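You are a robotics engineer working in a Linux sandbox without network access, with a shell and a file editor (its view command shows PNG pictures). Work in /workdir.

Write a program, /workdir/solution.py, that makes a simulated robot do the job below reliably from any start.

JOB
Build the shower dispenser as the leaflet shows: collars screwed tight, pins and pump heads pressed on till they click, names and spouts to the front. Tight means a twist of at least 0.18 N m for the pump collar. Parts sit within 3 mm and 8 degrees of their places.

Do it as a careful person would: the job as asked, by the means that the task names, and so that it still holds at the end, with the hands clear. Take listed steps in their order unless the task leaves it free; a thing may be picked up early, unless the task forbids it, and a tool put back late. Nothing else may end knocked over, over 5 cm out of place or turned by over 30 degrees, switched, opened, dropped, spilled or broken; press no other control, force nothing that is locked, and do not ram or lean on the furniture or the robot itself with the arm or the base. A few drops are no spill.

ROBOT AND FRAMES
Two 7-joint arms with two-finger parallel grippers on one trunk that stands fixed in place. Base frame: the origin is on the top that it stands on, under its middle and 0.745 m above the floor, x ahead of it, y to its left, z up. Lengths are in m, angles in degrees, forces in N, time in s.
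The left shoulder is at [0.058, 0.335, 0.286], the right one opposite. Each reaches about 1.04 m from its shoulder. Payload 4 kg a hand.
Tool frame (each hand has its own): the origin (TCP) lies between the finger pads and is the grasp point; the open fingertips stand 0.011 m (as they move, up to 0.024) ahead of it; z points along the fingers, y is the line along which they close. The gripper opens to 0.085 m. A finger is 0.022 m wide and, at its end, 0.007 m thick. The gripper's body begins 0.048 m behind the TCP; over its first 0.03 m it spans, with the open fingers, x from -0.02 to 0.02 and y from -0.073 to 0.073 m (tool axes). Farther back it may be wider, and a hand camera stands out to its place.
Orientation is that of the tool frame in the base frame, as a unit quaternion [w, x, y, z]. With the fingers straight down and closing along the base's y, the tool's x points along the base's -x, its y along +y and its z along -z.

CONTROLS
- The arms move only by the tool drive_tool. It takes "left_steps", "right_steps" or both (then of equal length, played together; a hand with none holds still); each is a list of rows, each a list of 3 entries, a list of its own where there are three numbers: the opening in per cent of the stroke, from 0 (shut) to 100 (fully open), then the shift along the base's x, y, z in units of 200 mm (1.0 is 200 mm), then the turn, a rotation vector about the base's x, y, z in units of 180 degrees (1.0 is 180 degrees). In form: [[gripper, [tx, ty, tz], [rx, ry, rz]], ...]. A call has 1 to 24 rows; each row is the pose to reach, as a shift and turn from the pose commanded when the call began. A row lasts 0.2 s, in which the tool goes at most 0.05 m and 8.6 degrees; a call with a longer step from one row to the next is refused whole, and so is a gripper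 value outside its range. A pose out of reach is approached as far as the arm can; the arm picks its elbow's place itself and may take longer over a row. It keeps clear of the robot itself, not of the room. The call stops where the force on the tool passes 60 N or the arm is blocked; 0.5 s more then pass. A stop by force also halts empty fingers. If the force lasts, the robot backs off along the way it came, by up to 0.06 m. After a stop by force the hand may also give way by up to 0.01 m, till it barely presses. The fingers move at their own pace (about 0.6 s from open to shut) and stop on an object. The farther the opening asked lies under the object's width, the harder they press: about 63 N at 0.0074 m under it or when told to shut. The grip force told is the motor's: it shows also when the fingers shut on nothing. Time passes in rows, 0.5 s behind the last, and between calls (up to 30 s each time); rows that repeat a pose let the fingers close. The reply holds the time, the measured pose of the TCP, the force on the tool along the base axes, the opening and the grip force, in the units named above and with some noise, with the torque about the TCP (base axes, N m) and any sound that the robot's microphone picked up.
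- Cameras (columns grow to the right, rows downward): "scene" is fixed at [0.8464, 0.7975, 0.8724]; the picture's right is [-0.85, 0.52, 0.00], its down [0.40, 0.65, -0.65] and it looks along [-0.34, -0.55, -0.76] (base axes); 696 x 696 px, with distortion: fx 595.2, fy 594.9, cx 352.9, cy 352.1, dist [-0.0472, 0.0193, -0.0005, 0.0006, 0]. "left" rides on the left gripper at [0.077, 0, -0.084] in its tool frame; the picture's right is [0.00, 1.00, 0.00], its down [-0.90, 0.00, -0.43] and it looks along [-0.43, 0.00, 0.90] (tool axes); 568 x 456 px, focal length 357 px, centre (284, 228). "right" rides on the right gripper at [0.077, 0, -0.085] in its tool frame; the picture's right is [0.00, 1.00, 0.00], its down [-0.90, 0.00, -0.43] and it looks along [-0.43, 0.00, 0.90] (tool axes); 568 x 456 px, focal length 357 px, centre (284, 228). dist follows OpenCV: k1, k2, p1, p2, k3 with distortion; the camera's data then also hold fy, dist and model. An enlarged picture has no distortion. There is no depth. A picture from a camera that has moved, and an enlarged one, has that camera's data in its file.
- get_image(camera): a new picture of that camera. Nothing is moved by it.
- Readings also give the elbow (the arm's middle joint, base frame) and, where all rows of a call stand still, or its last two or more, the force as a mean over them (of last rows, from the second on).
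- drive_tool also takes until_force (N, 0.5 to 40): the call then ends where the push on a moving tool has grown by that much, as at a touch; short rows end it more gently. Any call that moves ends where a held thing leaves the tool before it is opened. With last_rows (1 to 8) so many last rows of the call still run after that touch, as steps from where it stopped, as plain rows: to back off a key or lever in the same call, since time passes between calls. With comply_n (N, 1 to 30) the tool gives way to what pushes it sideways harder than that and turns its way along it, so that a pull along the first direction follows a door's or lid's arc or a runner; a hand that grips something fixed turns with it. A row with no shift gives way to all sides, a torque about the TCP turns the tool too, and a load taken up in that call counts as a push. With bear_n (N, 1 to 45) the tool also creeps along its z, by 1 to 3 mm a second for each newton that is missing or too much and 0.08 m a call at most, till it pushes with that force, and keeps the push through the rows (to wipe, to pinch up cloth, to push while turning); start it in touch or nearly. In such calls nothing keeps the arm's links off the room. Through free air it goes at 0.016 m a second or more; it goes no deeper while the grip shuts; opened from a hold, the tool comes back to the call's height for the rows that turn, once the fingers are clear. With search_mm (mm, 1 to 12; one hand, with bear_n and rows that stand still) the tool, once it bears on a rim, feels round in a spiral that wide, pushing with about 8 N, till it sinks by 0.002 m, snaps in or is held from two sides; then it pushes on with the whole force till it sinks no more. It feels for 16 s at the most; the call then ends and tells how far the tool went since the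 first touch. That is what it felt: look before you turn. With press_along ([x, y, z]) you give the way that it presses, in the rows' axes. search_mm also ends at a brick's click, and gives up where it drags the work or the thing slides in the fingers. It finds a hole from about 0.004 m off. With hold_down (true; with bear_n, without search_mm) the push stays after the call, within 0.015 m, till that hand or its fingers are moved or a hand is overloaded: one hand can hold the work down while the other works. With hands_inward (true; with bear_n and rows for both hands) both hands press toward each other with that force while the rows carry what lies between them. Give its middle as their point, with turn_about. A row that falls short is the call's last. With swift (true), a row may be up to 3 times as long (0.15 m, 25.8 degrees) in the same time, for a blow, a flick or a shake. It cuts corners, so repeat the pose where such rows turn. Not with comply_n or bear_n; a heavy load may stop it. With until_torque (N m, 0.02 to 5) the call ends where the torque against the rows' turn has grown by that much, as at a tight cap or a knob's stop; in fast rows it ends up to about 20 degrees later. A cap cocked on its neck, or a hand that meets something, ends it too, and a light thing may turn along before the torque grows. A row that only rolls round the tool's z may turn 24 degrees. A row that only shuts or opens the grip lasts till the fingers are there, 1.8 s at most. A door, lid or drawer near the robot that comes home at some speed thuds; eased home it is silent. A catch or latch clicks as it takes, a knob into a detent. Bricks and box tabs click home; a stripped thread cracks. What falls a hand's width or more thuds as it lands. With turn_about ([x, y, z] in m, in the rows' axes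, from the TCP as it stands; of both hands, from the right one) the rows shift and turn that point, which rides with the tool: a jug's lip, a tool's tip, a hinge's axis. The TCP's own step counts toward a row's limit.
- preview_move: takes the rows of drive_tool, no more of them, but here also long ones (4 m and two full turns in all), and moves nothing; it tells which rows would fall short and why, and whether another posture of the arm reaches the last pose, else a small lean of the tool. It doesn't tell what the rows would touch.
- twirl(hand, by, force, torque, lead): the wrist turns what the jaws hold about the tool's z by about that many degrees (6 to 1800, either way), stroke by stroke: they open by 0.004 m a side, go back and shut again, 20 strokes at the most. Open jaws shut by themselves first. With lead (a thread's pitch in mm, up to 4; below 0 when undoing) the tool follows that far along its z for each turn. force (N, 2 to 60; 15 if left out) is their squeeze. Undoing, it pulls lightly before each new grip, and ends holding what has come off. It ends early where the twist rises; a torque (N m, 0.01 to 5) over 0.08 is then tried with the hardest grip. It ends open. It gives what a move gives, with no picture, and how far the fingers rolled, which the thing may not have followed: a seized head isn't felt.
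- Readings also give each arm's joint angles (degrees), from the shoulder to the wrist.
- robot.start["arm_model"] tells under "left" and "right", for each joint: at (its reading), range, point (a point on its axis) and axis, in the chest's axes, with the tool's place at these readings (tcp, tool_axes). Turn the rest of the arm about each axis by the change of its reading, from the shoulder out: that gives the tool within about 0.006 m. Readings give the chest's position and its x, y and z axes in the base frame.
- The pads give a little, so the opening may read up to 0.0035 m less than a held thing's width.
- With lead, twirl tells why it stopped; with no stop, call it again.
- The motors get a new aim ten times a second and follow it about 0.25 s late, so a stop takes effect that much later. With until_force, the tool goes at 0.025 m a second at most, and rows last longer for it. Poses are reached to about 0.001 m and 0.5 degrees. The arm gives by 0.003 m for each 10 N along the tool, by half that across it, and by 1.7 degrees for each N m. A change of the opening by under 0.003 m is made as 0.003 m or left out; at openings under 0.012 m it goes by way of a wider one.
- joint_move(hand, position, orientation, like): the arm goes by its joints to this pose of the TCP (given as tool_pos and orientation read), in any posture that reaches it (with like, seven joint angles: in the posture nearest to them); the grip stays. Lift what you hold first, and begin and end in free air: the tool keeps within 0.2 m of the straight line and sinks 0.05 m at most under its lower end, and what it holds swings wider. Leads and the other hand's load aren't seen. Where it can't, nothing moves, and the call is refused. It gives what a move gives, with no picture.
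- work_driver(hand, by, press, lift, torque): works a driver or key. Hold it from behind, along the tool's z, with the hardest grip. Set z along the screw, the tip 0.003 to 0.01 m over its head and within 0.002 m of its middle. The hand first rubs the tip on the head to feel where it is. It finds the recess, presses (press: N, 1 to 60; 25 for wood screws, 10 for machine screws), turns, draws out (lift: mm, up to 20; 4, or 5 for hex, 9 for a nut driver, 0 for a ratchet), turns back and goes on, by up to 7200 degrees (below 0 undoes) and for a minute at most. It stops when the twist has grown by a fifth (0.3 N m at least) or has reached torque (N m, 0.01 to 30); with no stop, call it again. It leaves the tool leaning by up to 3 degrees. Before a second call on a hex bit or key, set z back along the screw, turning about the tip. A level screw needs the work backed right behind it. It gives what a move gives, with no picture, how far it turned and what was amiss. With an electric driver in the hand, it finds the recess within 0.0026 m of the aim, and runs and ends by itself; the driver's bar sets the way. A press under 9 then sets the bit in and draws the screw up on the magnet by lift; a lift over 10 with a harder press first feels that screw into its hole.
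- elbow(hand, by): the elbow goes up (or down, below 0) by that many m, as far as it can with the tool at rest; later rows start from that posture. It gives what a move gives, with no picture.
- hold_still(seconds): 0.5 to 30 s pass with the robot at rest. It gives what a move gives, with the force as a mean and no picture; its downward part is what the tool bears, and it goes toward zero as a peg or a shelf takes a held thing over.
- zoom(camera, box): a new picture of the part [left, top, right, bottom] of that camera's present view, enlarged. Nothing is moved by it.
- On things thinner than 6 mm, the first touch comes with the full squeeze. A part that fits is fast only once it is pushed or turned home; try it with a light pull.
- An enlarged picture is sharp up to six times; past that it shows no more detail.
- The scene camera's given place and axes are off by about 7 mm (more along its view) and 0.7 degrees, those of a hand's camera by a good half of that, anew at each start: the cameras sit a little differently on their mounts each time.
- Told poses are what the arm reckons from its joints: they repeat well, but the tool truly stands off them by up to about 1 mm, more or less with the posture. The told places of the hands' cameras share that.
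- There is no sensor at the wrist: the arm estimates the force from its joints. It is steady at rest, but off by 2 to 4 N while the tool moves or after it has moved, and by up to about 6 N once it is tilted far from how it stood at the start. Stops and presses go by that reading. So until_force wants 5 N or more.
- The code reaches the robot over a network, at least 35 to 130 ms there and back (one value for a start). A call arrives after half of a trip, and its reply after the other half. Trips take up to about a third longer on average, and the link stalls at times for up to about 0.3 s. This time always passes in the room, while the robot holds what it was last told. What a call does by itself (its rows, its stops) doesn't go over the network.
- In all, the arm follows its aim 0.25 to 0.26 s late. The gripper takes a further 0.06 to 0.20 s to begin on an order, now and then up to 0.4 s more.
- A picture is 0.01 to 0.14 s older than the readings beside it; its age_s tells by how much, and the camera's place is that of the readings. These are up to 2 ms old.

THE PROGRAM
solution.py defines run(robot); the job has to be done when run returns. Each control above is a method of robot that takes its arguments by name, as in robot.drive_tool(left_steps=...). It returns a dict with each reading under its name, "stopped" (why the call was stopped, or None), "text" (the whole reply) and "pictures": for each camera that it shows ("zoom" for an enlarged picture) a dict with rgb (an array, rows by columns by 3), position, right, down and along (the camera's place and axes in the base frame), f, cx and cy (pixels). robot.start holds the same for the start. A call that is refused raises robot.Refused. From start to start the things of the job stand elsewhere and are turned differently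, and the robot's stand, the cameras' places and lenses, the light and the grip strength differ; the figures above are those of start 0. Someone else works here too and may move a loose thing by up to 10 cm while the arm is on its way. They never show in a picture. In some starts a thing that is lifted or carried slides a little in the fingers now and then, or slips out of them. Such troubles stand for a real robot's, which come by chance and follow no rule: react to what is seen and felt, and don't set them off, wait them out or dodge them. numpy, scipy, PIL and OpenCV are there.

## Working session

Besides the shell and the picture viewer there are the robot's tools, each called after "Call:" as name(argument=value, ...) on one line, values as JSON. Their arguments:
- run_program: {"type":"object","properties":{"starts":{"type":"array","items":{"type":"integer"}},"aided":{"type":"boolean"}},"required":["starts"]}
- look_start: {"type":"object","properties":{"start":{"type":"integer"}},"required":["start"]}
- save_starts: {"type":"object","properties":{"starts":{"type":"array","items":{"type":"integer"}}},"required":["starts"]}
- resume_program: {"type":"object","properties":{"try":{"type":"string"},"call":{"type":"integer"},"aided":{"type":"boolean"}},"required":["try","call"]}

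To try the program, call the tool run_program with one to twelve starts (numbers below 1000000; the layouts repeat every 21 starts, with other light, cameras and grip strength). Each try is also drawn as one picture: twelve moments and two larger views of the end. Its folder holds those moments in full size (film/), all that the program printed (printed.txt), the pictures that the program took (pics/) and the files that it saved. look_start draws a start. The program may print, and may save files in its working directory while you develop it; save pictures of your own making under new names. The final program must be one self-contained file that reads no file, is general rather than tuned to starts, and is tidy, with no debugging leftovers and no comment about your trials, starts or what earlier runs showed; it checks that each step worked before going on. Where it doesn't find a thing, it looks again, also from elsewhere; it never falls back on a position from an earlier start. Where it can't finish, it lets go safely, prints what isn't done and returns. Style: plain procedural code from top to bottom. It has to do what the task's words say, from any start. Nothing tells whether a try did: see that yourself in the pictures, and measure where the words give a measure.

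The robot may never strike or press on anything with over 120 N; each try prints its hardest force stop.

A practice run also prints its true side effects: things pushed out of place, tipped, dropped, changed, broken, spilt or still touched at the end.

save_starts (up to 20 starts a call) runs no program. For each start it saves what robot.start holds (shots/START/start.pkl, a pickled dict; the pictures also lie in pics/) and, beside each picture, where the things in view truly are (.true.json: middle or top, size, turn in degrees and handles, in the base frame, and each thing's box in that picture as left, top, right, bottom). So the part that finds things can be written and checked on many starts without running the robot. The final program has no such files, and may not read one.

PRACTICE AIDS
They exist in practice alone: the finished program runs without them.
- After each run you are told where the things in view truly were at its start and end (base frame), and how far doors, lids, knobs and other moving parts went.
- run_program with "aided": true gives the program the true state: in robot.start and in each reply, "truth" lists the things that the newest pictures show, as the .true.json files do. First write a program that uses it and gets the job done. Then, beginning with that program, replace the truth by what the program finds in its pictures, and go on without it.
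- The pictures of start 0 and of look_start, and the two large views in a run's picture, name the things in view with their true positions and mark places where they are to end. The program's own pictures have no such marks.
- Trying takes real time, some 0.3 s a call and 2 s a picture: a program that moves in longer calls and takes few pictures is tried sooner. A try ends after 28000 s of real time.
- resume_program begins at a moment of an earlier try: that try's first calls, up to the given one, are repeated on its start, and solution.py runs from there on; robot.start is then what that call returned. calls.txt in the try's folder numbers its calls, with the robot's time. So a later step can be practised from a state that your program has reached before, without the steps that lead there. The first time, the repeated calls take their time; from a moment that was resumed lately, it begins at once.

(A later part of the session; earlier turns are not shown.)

Call:
run_program(starts=[0,1,2,3,4,5,7,8,10,11,12,13], aided=true)

```text
start 0: the program ran to its end; ended at 503 s after 320 calls; force stops 0; side effects: none; picture: runs/018_start0/film.png
truly, at the start (base frame, m): refill bottle middle [0.4, 0.018, 0.064], turned 21.0 degrees; name plate middle [0.605, -0.079, 0.027], turned 90.0 degrees; dosing pump middle [0.4, 0.435, 0.078], turned 90.0 degrees; refill bottle middle [0.427, -0.202, 0.022], turned -21.0 degrees; name plate middle [0.605, 0.085, 0.027], turned 90.0 degrees; dosing pump middle [0.4, 0.517, 0.078], turned 90.0 degrees; refill bottle middle [0.4, 0.085, 0.064], turned 90.0 degrees; name plate middle [0.605, 0.003, 0.027], turned 90.0 degrees; dosing pump middle [0.4, 0.599, 0.078], turned 90.0 degrees; locking bar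 middle [0.59, 0.26, 0.025], turned 90.0 degrees; drip trough middle [0.468, 0.0, 0.02], turned 90.0 degrees; drip grid middle [0.572, -0.016, 0.023], turned -90.0 degrees; pump collar middle [0.482, 0.44, 0.022], turned -175.0 degrees; pump head middle [0.544, 0.435, 0.021], turned 90.0 degrees; pump collar middle [0.465, 0.517, 0.022], turned 90.0 degrees; pump head middle [0.544, 0.517, 0.021], turned 90.0 degrees
truly, at the end (base frame, m): refill bottle middle [0.435, 0.197, 0.07], turned 0.0 degrees; name plate middle [0.465, 0.197, 0.039], turned 90.0 degrees; dosing pump middle [0.4, 0.435, 0.078], turned 90.0 degrees; refill bottle middle [0.497, -0.133, 0.034], turned 37.0 degrees; name plate middle [0.465, 0.26, 0.039], turned 90.0 degrees; dosing pump middle [0.4, 0.517, 0.078], turned 90.0 degrees; refill bottle middle [0.4, 0.085, 0.064], turned 90.0 degrees; name plate middle [0.465, 0.321, 0.039], turned 90.0 degrees; dosing pump middle [0.4, 0.599, 0.078], turned 90.0 degrees; locking bar middle [0.59, 0.26, 0.025], turned 90.0 degrees; drip trough middle [0.496, 0.259, 0.026], turned 90.0 degrees; drip grid middle [0.495, 0.258, 0.032], turned -90.0 degrees; pump collar middle [0.482, 0.44, 0.022], turned -175.0 degrees; pump head middle [0.544, 0.435, 0.021], turned 90.0 degrees; pump collar middle [0.465, 0.517, 0.022], turned 90.0 degrees; pump head middle [0.544, 0.517, 0.021], turned 90.0 degrees
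Stopped: no way was found to take the orange bottle
Not done: orange bottle, blue bottle, locking bar, first pin, second pin, pump of the green bottle, pump of the orange bottle, pump of the blue bottle, collar of the green bottle, collar of the orange bottle, collar of the blue bottle, head of the green bottle, head of the orange bottle, head of the blue bottle

start 1: the program ran to its end; ended at 258 s after 183 calls; force stops 0; side effects: none; picture: runs/018_start1/film.png
truly, at the start (base frame, m): refill bottle middle [0.45, -0.047, 0.064], turned 90.0 degrees; name plate middle [0.655, -0.129, 0.027], turned 90.0 degrees; dosing pump middle [0.45, 0.385, 0.078], turned 90.0 degrees; refill bottle middle [0.486, -0.249, 0.022], turned -24.0 degrees; name plate middle [0.655, 0.035, 0.027], turned 90.0 degrees; dosing pump middle [0.45, 0.467, 0.078], turned 90.0 degrees; refill bottle middle [0.45, 0.035, 0.064], turned 90.0 degrees; name plate middle [0.655, -0.047, 0.027], turned 90.0 degrees; dosing pump middle [0.45, 0.549, 0.078], turned 90.0 degrees; locking bar middle [0.64, 0.21, 0.025], turned 90.0 degrees; drip trough middle [0.518, -0.05, 0.02], turned 90.0 degrees; drip grid middle [0.592, -0.05, 0.023], turned 90.0 degrees; pump collar middle [0.515, 0.385, 0.022], turned 90.0 degrees; pump head middle [0.594, 0.385, 0.021], turned 90.0 degrees; pump collar middle [0.497, 0.464, 0.022], turned -174.0 degrees; pump head middle [0.594, 0.467, 0.021], turned 90.0 degrees
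truly, at the end (base frame, m): refill bottle middle [0.45, -0.047, 0.064], turned 90.0 degrees; name plate middle [0.515, 0.147, 0.039], turned 90.0 degrees; dosing pump middle [0.45, 0.385, 0.078], turned 90.0 degrees; refill bottle middle [0.486, -0.249, 0.022], turned -24.0 degrees; name plate middle [0.515, 0.209, 0.039], turned 90.0 degrees; dosing pump middle [0.45, 0.467, 0.078], turned 90.0 degrees; refill bottle middle [0.45, 0.035, 0.064], turned 90.0 degrees; name plate middle [0.655, -0.047, 0.027], turned 90.0 degrees; dosing pump middle [0.45, 0.549, 0.078], turned 90.0 degrees; locking bar middle [0.64, 0.21, 0.025], turned 90.0 degrees; drip trough middle [0.546, 0.21, 0.026], turned 90.0 degrees; drip grid middle [0.546, 0.209, 0.032], turned 90.0 degrees; pump collar middle [0.515, 0.385, 0.022], turned 90.0 degrees; pump head middle [0.594, 0.385, 0.021], turned 90.0 degrees; pump collar middle [0.497, 0.464, 0.022], turned -174.0 degrees; pump head middle [0.594, 0.467, 0.021], turned 90.0 degrees
Stopped: no way was found to take the blue name plate
Not done: blue name plate, green bottle, orange bottle, blue bottle, locking bar, first pin, second pin, pump of the green bottle, pump of the orange bottle, pump of the blue bottle, collar of the green bottle, collar of the orange bottle, collar of the blue bottle, head of the green bottle, head of the orange bottle, head of the blue bottle

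start 2: the program ran to its end; ended at 819 s after 540 calls; force stops 0; side effects: pumps pin is still touched; picture: runs/018_start2/film.png
truly, at the start (base frame, m): refill bottle middle [0.214, -0.069, 0.064], turned 45.0 degrees; name plate middle [0.301, -0.272, 0.027], turned 45.0 degrees; dosing pump middle [0.52, 0.237, 0.078], turned 45.0 degrees; refill bottle middle [0.107, -0.228, 0.022], turned 156.0 degrees; name plate middle [0.417, -0.156, 0.027], turned 45.0 degrees; dosing pump middle [0.578, 0.295, 0.078], turned 45.0 degrees; refill bottle middle [0.353, 0.118, 0.064], turned 52.0 degrees; name plate middle [0.359, -0.214, 0.027], turned 45.0 degrees; dosing pump middle [0.636, 0.353, 0.078], turned 45.0 degrees; locking bar middle [0.53, -0.021, 0.025], turned 45.0 degrees; drip trough middle [0.26, -0.119, 0.02], turned 45.0 degrees; drip grid middle [0.313, -0.171, 0.023], turned 45.0 degrees; pump collar middle [0.566, 0.191, 0.022], turned 45.0 degrees; pump head middle [0.621, 0.135, 0.021], turned 45.0 degrees; pump collar middle [0.641, 0.242, 0.022], turned 129.0 degrees; pump head middle [0.679, 0.193, 0.021], turned 45.0 degrees
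truly, at the end (base frame, m): refill bottle middle [0.377, 0.045, 0.07], turned 45.0 degrees; name plate middle [0.398, 0.023, 0.039], turned 45.0 degrees; dosing pump middle [0.52, 0.237, 0.078], turned 45.0 degrees; refill bottle middle [0.421, 0.089, 0.07], turned 135.0 degrees; name plate middle [0.441, 0.067, 0.039], turned 45.0 degrees; dosing pump middle [0.578, 0.295, 0.078], turned 45.0 degrees; refill bottle middle [0.464, 0.132, 0.07], turned 135.0 degrees; name plate middle [0.485, 0.111, 0.039], turned 45.0 degrees; dosing pump middle [0.636, 0.353, 0.078], turned 45.0 degrees; locking bar middle [0.421, 0.089, 0.104], turned 45.0 degrees; drip trough middle [0.463, 0.045, 0.026], turned 45.0 degrees; drip grid middle [0.463, 0.045, 0.032], turned 45.0 degrees; pump collar middle [0.566, 0.191, 0.022], turned 45.0 degrees; pump head middle [0.621, 0.135, 0.021], turned 45.0 degrees; pump collar middle [0.641, 0.242, 0.022], turned 129.0 degrees; pump head middle [0.679, 0.193, 0.021], turned 45.0 degrees
Stopped: the hand cannot put the second pin down
Not done: second pin, pump of the green bottle, pump of the orange bottle, pump of the blue bottle, collar of the green bottle, collar of the orange bottle, collar of the blue bottle, head of the green bottle, head of the orange bottle, head of the blue bottle

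start 3: the program ran to its end; ended at 248 s after 172 calls; force stops 0; side effects: none; picture: runs/018_start3/film.png
truly, at the start (base frame, m): refill bottle middle [0.45, -0.047, 0.064], turned 90.0 degrees; name plate middle [0.655, -0.129, 0.027], turned 90.0 degrees; dosing pump middle [0.45, 0.385, 0.078], turned 90.0 degrees; refill bottle middle [0.501, -0.254, 0.022], turned -61.0 degrees; name plate middle [0.655, 0.035, 0.027], turned 90.0 degrees; dosing pump middle [0.45, 0.467, 0.078], turned 90.0 degrees; refill bottle middle [0.45, 0.035, 0.064], turned 90.0 degrees; name plate middle [0.655, -0.047, 0.027], turned 90.0 degrees; dosing pump middle [0.45, 0.549, 0.078], turned 90.0 degrees; locking bar middle [0.64, 0.21, 0.025], turned 90.0 degrees; drip trough middle [0.512, -0.032, 0.02], turned 90.0 degrees; drip grid middle [0.588, -0.07, 0.023], turned 101.0 degrees; pump collar middle [0.498, 0.402, 0.022], turned -164.0 degrees; pump head middle [0.587, 0.39, 0.021], turned -93.0 degrees; pump collar middle [0.515, 0.467, 0.022], turned 90.0 degrees; pump head middle [0.594, 0.467, 0.021], turned 90.0 degrees
truly, at the end (base frame, m): refill bottle middle [0.45, -0.047, 0.064], turned 90.0 degrees; name plate middle [0.515, 0.147, 0.039], turned 90.0 degrees; dosing pump middle [0.45, 0.385, 0.078], turned 90.0 degrees; refill bottle middle [0.501, -0.254, 0.022], turned -61.0 degrees; name plate middle [0.515, 0.21, 0.039], turned 90.0 degrees; dosing pump middle [0.45, 0.467, 0.078], turned 90.0 degrees; refill bottle middle [0.45, 0.035, 0.064], turned 90.0 degrees; name plate middle [0.655, -0.047, 0.027], turned 90.0 degrees; dosing pump middle [0.45, 0.549, 0.078], turned 90.0 degrees; locking bar middle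 [0.64, 0.21, 0.025], turned 90.0 degrees; drip trough middle [0.546, 0.209, 0.026], turned 90.0 degrees; drip grid middle [0.545, 0.21, 0.032], turned 90.0 degrees; pump collar middle [0.498, 0.402, 0.022], turned -164.0 degrees; pump head middle [0.587, 0.39, 0.021], turned -93.0 degrees; pump collar middle [0.515, 0.467, 0.022], turned 90.0 degrees; pump head middle [0.594, 0.467, 0.021], turned 90.0 degrees
Stopped: no way was found to take the blue name plate
Not done: blue name plate, green bottle, orange bottle, blue bottle, locking bar, first pin, second pin, pump of the green bottle, pump of the orange bottle, pump of the blue bottle, collar of the green bottle, collar of the orange bottle, collar of the blue bottle, head of the green bottle, head of the orange bottle, head of the blue bottle

start 4: the program ran to its end; ended at 786 s after 535 calls; force stops 0; side effects: none; picture: runs/018_start4/film.png
truly, at the start (base frame, m): refill bottle middle [0.216, -0.042, 0.064], turned 36.0 degrees; name plate middle [0.301, -0.272, 0.027], turned 45.0 degrees; dosing pump middle [0.52, 0.237, 0.078], turned 45.0 degrees; refill bottle middle [0.045, -0.184, 0.022], turned -81.0 degrees; name plate middle [0.417, -0.156, 0.027], turned 45.0 degrees; dosing pump middle [0.578, 0.295, 0.078], turned 45.0 degrees; refill bottle middle [0.279, 0.045, 0.064], turned -60.0 degrees; name plate middle [0.359, -0.214, 0.027], turned 45.0 degrees; dosing pump middle [0.636, 0.353, 0.078], turned 45.0 degrees; locking bar middle [0.53, -0.021, 0.025], turned 45.0 degrees; drip trough middle [0.26, -0.119, 0.02], turned 45.0 degrees; drip grid middle [0.313, -0.171, 0.023], turned 45.0 degrees; pump collar middle [0.566, 0.191, 0.022], turned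 45.0 degrees; pump head middle [0.621, 0.135, 0.021], turned 45.0 degrees; pump collar middle [0.624, 0.249, 0.022], turned 45.0 degrees; pump head middle [0.679, 0.193, 0.021], turned 45.0 degrees
truly, at the end (base frame, m): refill bottle middle [0.376, 0.045, 0.07], turned 45.0 degrees; name plate middle [0.397, 0.023, 0.039], turned 45.0 degrees; dosing pump middle [0.52, 0.237, 0.078], turned 45.0 degrees; refill bottle middle [0.045, -0.184, 0.022], turned -81.0 degrees; name plate middle [0.441, 0.067, 0.039], turned 45.0 degrees; dosing pump middle [0.578, 0.295, 0.078], turned 45.0 degrees; refill bottle middle [0.279, 0.045, 0.064], turned -60.0 degrees; name plate middle [0.485, 0.111, 0.039], turned 45.0 degrees; dosing pump middle [0.636, 0.353, 0.078], turned 45.0 degrees; locking bar middle [0.53, -0.021, 0.025], turned 45.0 degrees; drip trough middle [0.462, 0.046, 0.026], turned 45.0 degrees; drip grid middle [0.462, 0.046, 0.032], turned 45.0 degrees; pump collar middle [0.566, 0.191, 0.022], turned 45.0 degrees; pump head middle [0.621, 0.135, 0.021], turned 45.0 degrees; pump collar middle [0.624, 0.249, 0.022], turned 45.0 degrees; pump head middle [0.679, 0.193, 0.021], turned 45.0 degrees
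Stopped: no way was found to take the orange bottle
Not done: orange bottle, blue bottle, locking bar, first pin, second pin, pump of the green bottle, pump of the orange bottle, pump of the blue bottle, collar of the green bottle, collar of the orange bottle, collar of the blue bottle, head of the green bottle, head of the orange bottle, head of the blue bottle

start 5: the program ran to its end; ended at 582 s after 369 calls; force stops 0; side effects: none; picture: runs/018_start5/film.png
truly, at the start (base frame, m): refill bottle middle [0.013, -0.177, 0.022], turned -64.0 degrees; name plate middle [0.301, -0.272, 0.027], turned 45.0 degrees; dosing pump middle [0.52, 0.237, 0.078], turned 45.0 degrees; name plate middle [0.417, -0.156, 0.027], turned 45.0 degrees; dosing pump middle [0.578, 0.295, 0.078], turned 45.0 degrees; refill bottle middle [0.272, -0.011, 0.064], turned 45.0 degrees; name plate middle [0.359, -0.214, 0.027], turned 45.0 degrees; dosing pump middle [0.636, 0.353, 0.078], turned 45.0 degrees; locking bar middle [0.53, -0.021, 0.025], turned 45.0 degrees; drip trough middle [0.26, -0.119, 0.02], turned 45.0 degrees; drip grid middle [0.313, -0.171, 0.023], turned 45.0 degrees; pump collar middle [0.566, 0.191, 0.022], turned 45.0 degrees; pump head middle [0.621, 0.135, 0.021], turned 45.0 degrees; pump collar middle [0.612, 0.235, 0.022], turned 144.0 degrees; pump head middle [0.679, 0.193, 0.021], turned 45.0 degrees; pump collar middle [0.697, 0.307, 0.022], turned -46.0 degrees
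truly, at the end (base frame, m): refill bottle middle [0.013, -0.177, 0.022], turned -64.0 degrees; name plate middle [0.398, 0.023, 0.039], turned 45.0 degrees; dosing pump middle [0.52, 0.237, 0.078], turned 45.0 degrees; refill bottle middle [0.193, -0.064, 0.064], turned 44.0 degrees; name plate middle [0.442, 0.068, 0.039], turned 45.0 degrees; dosing pump middle [0.578, 0.295, 0.078], turned 45.0 degrees; refill bottle middle [0.272, -0.011, 0.064], turned 45.0 degrees; name plate middle [0.486, 0.111, 0.039], turned 45.0 degrees; dosing pump middle [0.636, 0.353, 0.078], turned 45.0 degrees; locking bar middle [0.53, -0.021, 0.025], turned 45.0 degrees; drip trough middle [0.464, 0.046, 0.026], turned 45.0 degrees; drip grid middle [0.465, 0.046, 0.032], turned 45.0 degrees; pump collar middle [0.566, 0.191, 0.022], turned 45.0 degrees; pump head middle [0.621, 0.135, 0.021], turned 45.0 degrees; pump collar middle [0.612, 0.235, 0.022], turned 144.0 degrees; pump head middle [0.679, 0.193, 0.021], turned 45.0 degrees
Stopped: no way was found to take the green bottle
Not done: green bottle, orange bottle, blue bottle, locking bar, first pin, second pin, pump of the green bottle, pump of the orange bottle, pump of the blue bottle, collar of the green bottle, collar of the orange bottle, collar of the blue bottle, head of the green bottle, head of the orange bottle, head of the blue bottle

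start 7: the program ran to its end; ended at 438 s after 261 calls; force stops 0; side effects: none; picture: runs/018_start7/film.png
truly, at the start (base frame, m): refill bottle middle [0.5, -0.105, 0.064], turned 2.0 degrees; name plate middle [0.655, -0.129, 0.027], turned 90.0 degrees; dosing pump middle [0.45, 0.385, 0.078], turned 90.0 degrees; refill bottle middle [0.437, -0.106, 0.064], turned 1.0 degrees; name plate middle [0.655, 0.035, 0.027], turned 90.0 degrees; dosing pump middle [0.45, 0.467, 0.078], turned 90.0 degrees; refill bottle middle [0.504, 0.025, 0.064], turned 148.0 degrees; name plate middle [0.655, -0.047, 0.027], turned 90.0 degrees; dosing pump middle [0.45, 0.549, 0.078], turned 90.0 degrees; locking bar middle [0.64, 0.21, 0.025], turned 90.0 degrees; drip trough middle [0.548, -0.177, 0.02], turned 2.0 degrees; drip grid middle [0.592, -0.05, 0.023], turned 90.0 degrees; pump collar middle [0.515, 0.385, 0.022], turned 90.0 degrees; pump head middle [0.594, 0.385, 0.021], turned 90.0 degrees; pump collar middle [0.517, 0.458, 0.022], turned -69.0 degrees; pump head middle [0.594, 0.467, 0.021], turned 90.0 degrees
truly, at the end (base frame, m): refill bottle middle [0.5, -0.105, 0.064], turned 2.0 degrees; name plate middle [0.515, 0.148, 0.039], turned 90.0 degrees; dosing pump middle [0.45, 0.385, 0.078], turned 90.0 degrees; refill bottle middle [0.437, -0.106, 0.064], turned 1.0 degrees; name plate middle [0.515, 0.21, 0.039], turned 90.0 degrees; dosing pump middle [0.45, 0.467, 0.078], turned 90.0 degrees; refill bottle middle [0.504, 0.025, 0.064], turned 148.0 degrees; name plate middle [0.655, -0.047, 0.027], turned 90.0 degrees; dosing pump middle [0.45, 0.549, 0.078], turned 90.0 degrees; locking bar middle [0.64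, 0.21, 0.025], turned 90.0 degrees; drip trough middle [0.546, 0.21, 0.026], turned -90.0 degrees; drip grid middle [0.545, 0.209, 0.032], turned 90.0 degrees; pump collar middle [0.515, 0.385, 0.022], turned 90.0 degrees; pump head middle [0.594, 0.385, 0.021], turned 90.0 degrees; pump collar middle [0.517, 0.458, 0.022], turned -69.0 degrees; pump head middle [0.594, 0.467, 0.021], turned 90.0 degrees
Stopped: no way was found to take the blue name plate
Not done: blue name plate, green bottle, orange bottle, blue bottle, locking bar, first pin, second pin, pump of the green bottle, pump of the orange bottle, pump of the blue bottle, collar of the green bottle, collar of the orange bottle, collar of the blue bottle, head of the green bottle, head of the orange bottle, head of the blue bottle

start 8: the program ran to its end; ended at 1402 s after 857 calls; force stops 0; side effects: none; picture: runs/018_start8/film.png
truly, at the start (base frame, m): refill bottle middle [0.091, -0.227, 0.022], turned -132.0 degrees; name plate middle [0.301, -0.272, 0.027], turned 45.0 degrees; dosing pump middle [0.52, 0.237, 0.078], turned 45.0 degrees; refill bottle middle [0.095, -0.126, 0.064], turned 46.0 degrees; name plate middle [0.417, -0.156, 0.027], turned 45.0 degrees; dosing pump middle [0.578, 0.295, 0.078], turned 45.0 degrees; refill bottle middle [0.272, -0.011, 0.064], turned 45.0 degrees; name plate middle [0.359, -0.214, 0.027], turned 45.0 degrees; dosing pump middle [0.636, 0.353, 0.078], turned 45.0 degrees; locking bar middle [0.53, -0.021, 0.025], turned 45.0 degrees; drip trough middle [0.26, -0.119, 0.02], turned 45.0 degrees; drip grid middle [0.313, -0.171, 0.023], turned 45.0 degrees; pump collar middle [0.566, 0.191, 0.022], turned 45.0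 degrees; pump head middle [0.61, 0.139, 0.021], turned 122.0 degrees; pump collar middle [0.624, 0.249, 0.022], turned 45.0 degrees; pump head middle [0.679, 0.193, 0.021], turned 45.0 degrees
truly, at the end (base frame, m): refill bottle middle [0.377, 0.044, 0.07], turned -135.0 degrees; name plate middle [0.397, 0.023, 0.039], turned 45.0 degrees; dosing pump middle [0.52, 0.237, 0.078], turned 45.0 degrees; refill bottle middle [0.421, 0.088, 0.07], turned 45.0 degrees; name plate middle [0.441, 0.068, 0.039], turned 45.0 degrees; dosing pump middle [0.578, 0.295, 0.078], turned 45.0 degrees; refill bottle middle [0.464, 0.132, 0.07], turned 45.0 degrees; name plate middle [0.486, 0.111, 0.039], turned 45.0 degrees; dosing pump middle [0.636, 0.353, 0.078], turned 45.0 degrees; locking bar middle [0.42, 0.088, 0.104], turned 45.0 degrees; drip trough middle [0.463, 0.045, 0.026], turned 45.0 degrees; drip grid middle [0.464, 0.045, 0.032], turned 45.0 degrees; pump collar middle [0.566, 0.191, 0.022], turned 45.0 degrees; pump head middle [0.61, 0.139, 0.021], turned 122.0 degrees; pump collar middle [0.624, 0.249, 0.022], turned 45.0 degrees; pump head middle [0.679, 0.193, 0.021], turned 45.0 degrees
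Not done: first pin, second pin, pump of the green bottle, pump of the orange bottle, pump of the blue bottle, collar of the green bottle, collar of the orange bottle, collar of the blue bottle, head of the green bottle, head of the orange bottle, head of the blue bottle

start 10: the program ran to its end; ended at 948 s after 651 calls; force stops 0; side effects: none; picture: runs/018_start10/film.png
truly, at the start (base frame, m): refill bottle middle [0.211, -0.045, 0.064], turned -4.0 degrees; name plate middle [0.301, -0.272, 0.027], turned 45.0 degrees; dosing pump middle [0.52, 0.237, 0.078], turned 45.0 degrees; refill bottle middle [0.156, -0.127, 0.064], turned 45.0 degrees; name plate middle [0.417, -0.156, 0.027], turned 45.0 degrees; dosing pump middle [0.578, 0.295, 0.078], turned 45.0 degrees; refill bottle middle [0.272, -0.011, 0.064], turned 45.0 degrees; name plate middle [0.359, -0.214, 0.027], turned 45.0 degrees; dosing pump middle [0.636, 0.353, 0.078], turned 45.0 degrees; locking bar middle [0.53, -0.021, 0.025], turned 45.0 degrees; drip trough middle [0.26, -0.119, 0.02], turned 45.0 degrees; drip grid middle [0.313, -0.171, 0.023], turned 45.0 degrees; pump collar middle [0.566, 0.191, 0.022], turned 45.0 degrees; pump head middle [0.621, 0.135, 0.021], turned 45.0 degrees; pump collar middle [0.624, 0.249, 0.022], turned 45.0 degrees; pump head middle [0.679, 0.193, 0.021], turned 45.0 degrees
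truly, at the end (base frame, m): refill bottle middle [0.377, 0.046, 0.07], turned 45.0 degrees; name plate middle [0.398, 0.023, 0.039], turned 45.0 degrees; dosing pump middle [0.52, 0.237, 0.078], turned 45.0 degrees; refill bottle middle [0.42, 0.09, 0.07], turned 45.0 degrees; name plate middle [0.442, 0.068, 0.039], turned 45.0 degrees; dosing pump middle [0.578, 0.295, 0.078], turned 45.0 degrees; refill bottle middle [0.465, 0.133, 0.07], turned 45.0 degrees; name plate middle [0.486, 0.111, 0.039], turned 45.0 degrees; dosing pump middle [0.636, 0.353, 0.078], turned 45.0 degrees; locking bar middle [0.42, 0.089, 0.104], turned 45.0 degrees; drip trough middle [0.463, 0.048, 0.026], turned 45.0 degrees; drip grid middle [0.463, 0.048, 0.032], turned 45.0 degrees; pump collar middle [0.566, 0.191, 0.022], turned 45.0 degrees; pump head middle [0.621, 0.135, 0.021], turned 45.0 degrees; pump collar middle [0.624, 0.249, 0.022], turned 45.0 degrees; pump head middle [0.679, 0.193, 0.021], turned 45.0 degrees
Stopped: no way was found to take the pump of the green bottle
Not done: pump of the green bottle, pump of the orange bottle, pump of the blue bottle, collar of the green bottle, collar of the orange bottle, collar of the blue bottle, head of the green bottle, head of the orange bottle, head of the blue bottle

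start 11: the program ran to its end; ended at 583 s after 408 calls; force stops 0; side effects: none; picture: runs/018_start11/film.png
truly, at the start (base frame, m): refill bottle middle [0.18, -0.075, 0.064], turned 57.0 degrees; name plate middle [0.301, -0.272, 0.027], turned 45.0 degrees; dosing pump middle [0.52, 0.237, 0.078], turned 45.0 degrees; refill bottle middle [0.125, -0.131, 0.064], turned 65.0 degrees; name plate middle [0.417, -0.156, 0.027], turned 45.0 degrees; dosing pump middle [0.578, 0.295, 0.078], turned 45.0 degrees; refill bottle middle [0.266, 0.006, 0.064], turned -160.0 degrees; name plate middle [0.359, -0.214, 0.027], turned 45.0 degrees; dosing pump middle [0.636, 0.353, 0.078], turned 45.0 degrees; locking bar middle [0.53, -0.021, 0.025], turned 45.0 degrees; drip trough middle [0.26, -0.119, 0.02], turned 45.0 degrees; drip grid middle [0.313, -0.171, 0.023], turned 45.0 degrees; pump collar middle [0.566, 0.191, 0.022], turned 45.0 degrees; pump head middle [0.621, 0.135, 0.021], turned 45.0 degrees; pump collar middle [0.624, 0.249, 0.022], turned 45.0 degrees; pump head middle [0.679, 0.193, 0.021], turned 45.0 degrees
truly, at the end (base frame, m): refill bottle middle [0.377, 0.044, 0.07], turned 135.0 degrees; name plate middle [0.398, 0.023, 0.039], turned 45.0 degrees; dosing pump middle [0.52, 0.237, 0.078], turned 45.0 degrees; refill bottle middle [0.421, 0.089, 0.07], turned 135.0 degrees; name plate middle [0.442, 0.067, 0.039], turned 46.0 degrees; dosing pump middle [0.578, 0.295, 0.078], turned 45.0 degrees; refill bottle middle [0.465, 0.132, 0.07], turned -135.0 degrees; name plate middle [0.486, 0.111, 0.039], turned 45.0 degrees; dosing pump middle [0.636, 0.353, 0.078], turned 45.0 degrees; locking bar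 middle [0.421, 0.088, 0.104], turned 45.0 degrees; drip trough middle [0.463, 0.045, 0.026], turned 45.0 degrees; drip grid middle [0.463, 0.045, 0.032], turned 45.0 degrees; pump collar middle [0.566, 0.191, 0.022], turned 45.0 degrees; pump head middle [0.621, 0.135, 0.021], turned 45.0 degrees; pump collar middle [0.624, 0.249, 0.022], turned 45.0 degrees; pump head middle [0.679, 0.193, 0.021], turned 45.0 degrees
Stopped: no way was found to take the first pin
Not done: first pin, second pin, pump of the green bottle, pump of the orange bottle, pump of the blue bottle, collar of the green bottle, collar of the orange bottle, collar of the blue bottle, head of the green bottle, head of the orange bottle, head of the blue bottle

start 12: the program ran to its end; ended at 807 s after 547 calls; force stops 0; side effects: none; picture: runs/018_start12/film.png
truly, at the start (base frame, m): refill bottle middle [0.214, -0.069, 0.064], turned 45.0 degrees; name plate middle [0.301, -0.272, 0.027], turned 45.0 degrees; dosing pump middle [0.52, 0.237, 0.078], turned 45.0 degrees; refill bottle middle [0.152, -0.107, 0.064], turned -168.0 degrees; name plate middle [0.417, -0.156, 0.027], turned 45.0 degrees; dosing pump middle [0.578, 0.295, 0.078], turned 45.0 degrees; refill bottle middle [0.257, 0.01, 0.064], turned -140.0 degrees; name plate middle [0.359, -0.214, 0.027], turned 45.0 degrees; dosing pump middle [0.636, 0.353, 0.078], turned 45.0 degrees; locking bar middle [0.53, -0.021, 0.025], turned 45.0 degrees; drip trough middle [0.26, -0.119, 0.02], turned 45.0 degrees; drip grid middle [0.313, -0.171, 0.023], turned 45.0 degrees; pump collar middle [0.566, 0.191, 0.022], turned 45.0 degrees; pump head middle [0.621, 0.135, 0.021], turned 45.0 degrees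; pump collar middle [0.608, 0.242, 0.022], turned 10.0 degrees; pump head middle [0.679, 0.193, 0.021], turned 45.0 degrees
truly, at the end (base frame, m): refill bottle middle [0.377, 0.045, 0.07], turned 45.0 degrees; name plate middle [0.397, 0.024, 0.039], turned 45.0 degrees; dosing pump middle [0.52, 0.237, 0.078], turned 45.0 degrees; refill bottle middle [0.421, 0.089, 0.07], turned -135.0 degrees; name plate middle [0.441, 0.067, 0.039], turned 44.0 degrees; dosing pump middle [0.578, 0.295, 0.078], turned 45.0 degrees; refill bottle middle [0.464, 0.133, 0.07], turned -135.0 degrees; name plate middle [0.486, 0.111, 0.039], turned 45.0 degrees; dosing pump middle [0.636, 0.353, 0.078], turned 45.0 degrees; locking bar middle [0.42, 0.089, 0.104], turned 45.0 degrees; drip trough middle [0.463, 0.046, 0.026], turned 45.0 degrees; drip grid middle [0.463, 0.047, 0.032], turned 45.0 degrees; pump collar middle [0.566, 0.191, 0.022], turned 45.0 degrees; pump head middle [0.621, 0.135, 0.021], turned 45.0 degrees; pump collar middle [0.608, 0.242, 0.022], turned 10.0 degrees; pump head middle [0.679, 0.193, 0.021], turned 45.0 degrees
Stopped: no way was found to take the second pin
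Not done: second pin, pump of the green bottle, pump of the orange bottle, pump of the blue bottle, collar of the green bottle, collar of the orange bottle, collar of the blue bottle, head of the green bottle, head of the orange bottle, head of the blue bottle

start 13: the program ran to its end; ended at 741 s after 485 calls; force stops 0; side effects: none; picture: runs/018_start13/film.png
truly, at the start (base frame, m): name plate middle [0.337, -0.307, 0.027], turned 45.0 degrees; dosing pump middle [0.555, 0.202, 0.078], turned 45.0 degrees; name plate middle [0.453, -0.191, 0.027], turned 45.0 degrees; dosing pump middle [0.613, 0.26, 0.078], turned 45.0 degrees; refill bottle middle [0.308, -0.046, 0.064], turned 45.0 degrees; name plate middle [0.395, -0.249, 0.027], turned 45.0 degrees; dosing pump middle [0.671, 0.317, 0.078], turned 45.0 degrees; locking bar middle [0.566, -0.057, 0.025], turned 45.0 degrees; drip trough middle [0.296, -0.154, 0.02], turned 45.0 degrees; drip grid middle [0.348, -0.206, 0.023], turned 45.0 degrees; pump collar middle [0.601, 0.156, 0.022], turned 45.0 degrees; pump head middle [0.653, 0.098, 0.021], turned -46.0 degrees; pump collar middle [0.659, 0.214, 0.022], turned 45.0 degrees; pump head middle [0.715, 0.158, 0.021], turned 45.0 degrees; pump collar middle [0.717, 0.272, 0.022], turned 45.0 degrees; pump head middle [0.773, 0.216, 0.021], turned 45.0 degrees
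truly, at the end (base frame, m): refill bottle middle [0.412, 0.01, 0.07], turned 45.0 degrees; name plate middle [0.433, -0.012, 0.039], turned 44.0 degrees; dosing pump middle [0.555, 0.202, 0.078], turned 45.0 degrees; refill bottle middle [0.044, -0.172, 0.022], turned -108.0 degrees; name plate middle [0.478, 0.032, 0.039], turned 45.0 degrees; dosing pump middle [0.613, 0.26, 0.078], turned 45.0 degrees; refill bottle middle [0.308, -0.046, 0.064], turned 45.0 degrees; name plate middle [0.521, 0.075, 0.039], turned 45.0 degrees; dosing pump middle [0.671, 0.317, 0.078], turned 45.0 degrees; locking bar middle [0.566, -0.057, 0.025], turned 45.0 degrees; drip trough middle [0.499, 0.011, 0.026], turned 45.0 degrees; drip grid middle [0.498, 0.011, 0.032], turned 45.0 degrees; pump collar middle [0.601, 0.156, 0.022], turned 45.0 degrees; pump head middle [0.653, 0.098, 0.021], turned -46.0 degrees; pump collar middle [0.659, 0.214, 0.022], turned 45.0 degrees; pump head middle [0.715, 0.158, 0.021], turned 45.0 degrees
Stopped: no way was found to take the orange bottle
Not done: orange bottle, blue bottle, locking bar, first pin, second pin, pump of the green bottle, pump of the orange bottle, pump of the blue bottle, collar of the green bottle, collar of the orange bottle, collar of the blue bottle, head of the green bottle, head of the orange bottle, head of the blue bottle
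```

```bash
cd /workdir && ls && wc -l dev/*.py && cat dev/lg.sh
```

```text
dev
leaf.png
m.png
m1.png
ov.py
ov1.png
ov2.png
ov3.png
pics
rect.py
runs
shots
solution.py
start0
    11 dev/a.py
   233 dev/b.py
    41 dev/ba.py
     4 dev/build.py
    70 dev/dv.py
    10 dev/g1.py
    13 dev/g2.py
     7 dev/g3.py
    17 dev/g4.py
     5 dev/g5.py
    12 dev/m1.py
    14 dev/m10.py
    14 dev/m11.py
    12 dev/m12.py
    26 dev/m13.py
    26 dev/m14.py
    15 dev/m2.py
     6 dev/m3.py
    21 dev/m4.py
    14 dev/m5.py
    10 dev/m6.py
    14 dev/m7.py
    25 dev/m8.py
    17 dev/m9.py
    25 dev/mini.py
    14 dev/mkres.py
    14 dev/mont.py
    14 dev/ov.py
     8 dev/p0_head.py
   193 dev/p1_geom.py
   132 dev/p2_parts.py
   168 dev/p3_fit.py
   121 dev/p3b_search.py
   111 dev/p4_arm.py
   191 dev/p5_move.py
   260 dev/p6_look.py
   162 dev/p7_plan.py
   349 dev/p8_work.py
    77 dev/p9_run.py
     4 dev/sub.py
    20 dev/t1.py
    14 dev/tp.py
   101 dev/x0.py
    12 dev/x1.py
    28 dev/x2.py
     1 dev/xs.py
  2656 total
#!/bin/bash
# lg.sh run 'from pattern' [lines] [extra exclude]
grep -v -E "snap (left|right|scene)|travel.*True|choose_goal.*True|inspect.*True|  base |look_in_hand.*True|put .*True|feel_round|  done ${4:+|$4}" /workdir/runs/$1/log.txt | sed -n "/$2/,\$p" | sed -E "s/stopped in row [0-9]+ \((left|right) hand\): //g; s/the force on the tool changed by as much as was asked[^']*', [^}]*/FORCE/; s/it sank and bears again[^']*'/SANK/; s/the held thing left the tool[^}]*/LEFT/; s/ of the / /g; s/ cpu0\.[0-9]//; s/  +/ /g; s/([0-9]\.[0-9][0-9])[0-9]+/\1/g" | cut -c1-150 | head -${3:-100}
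```

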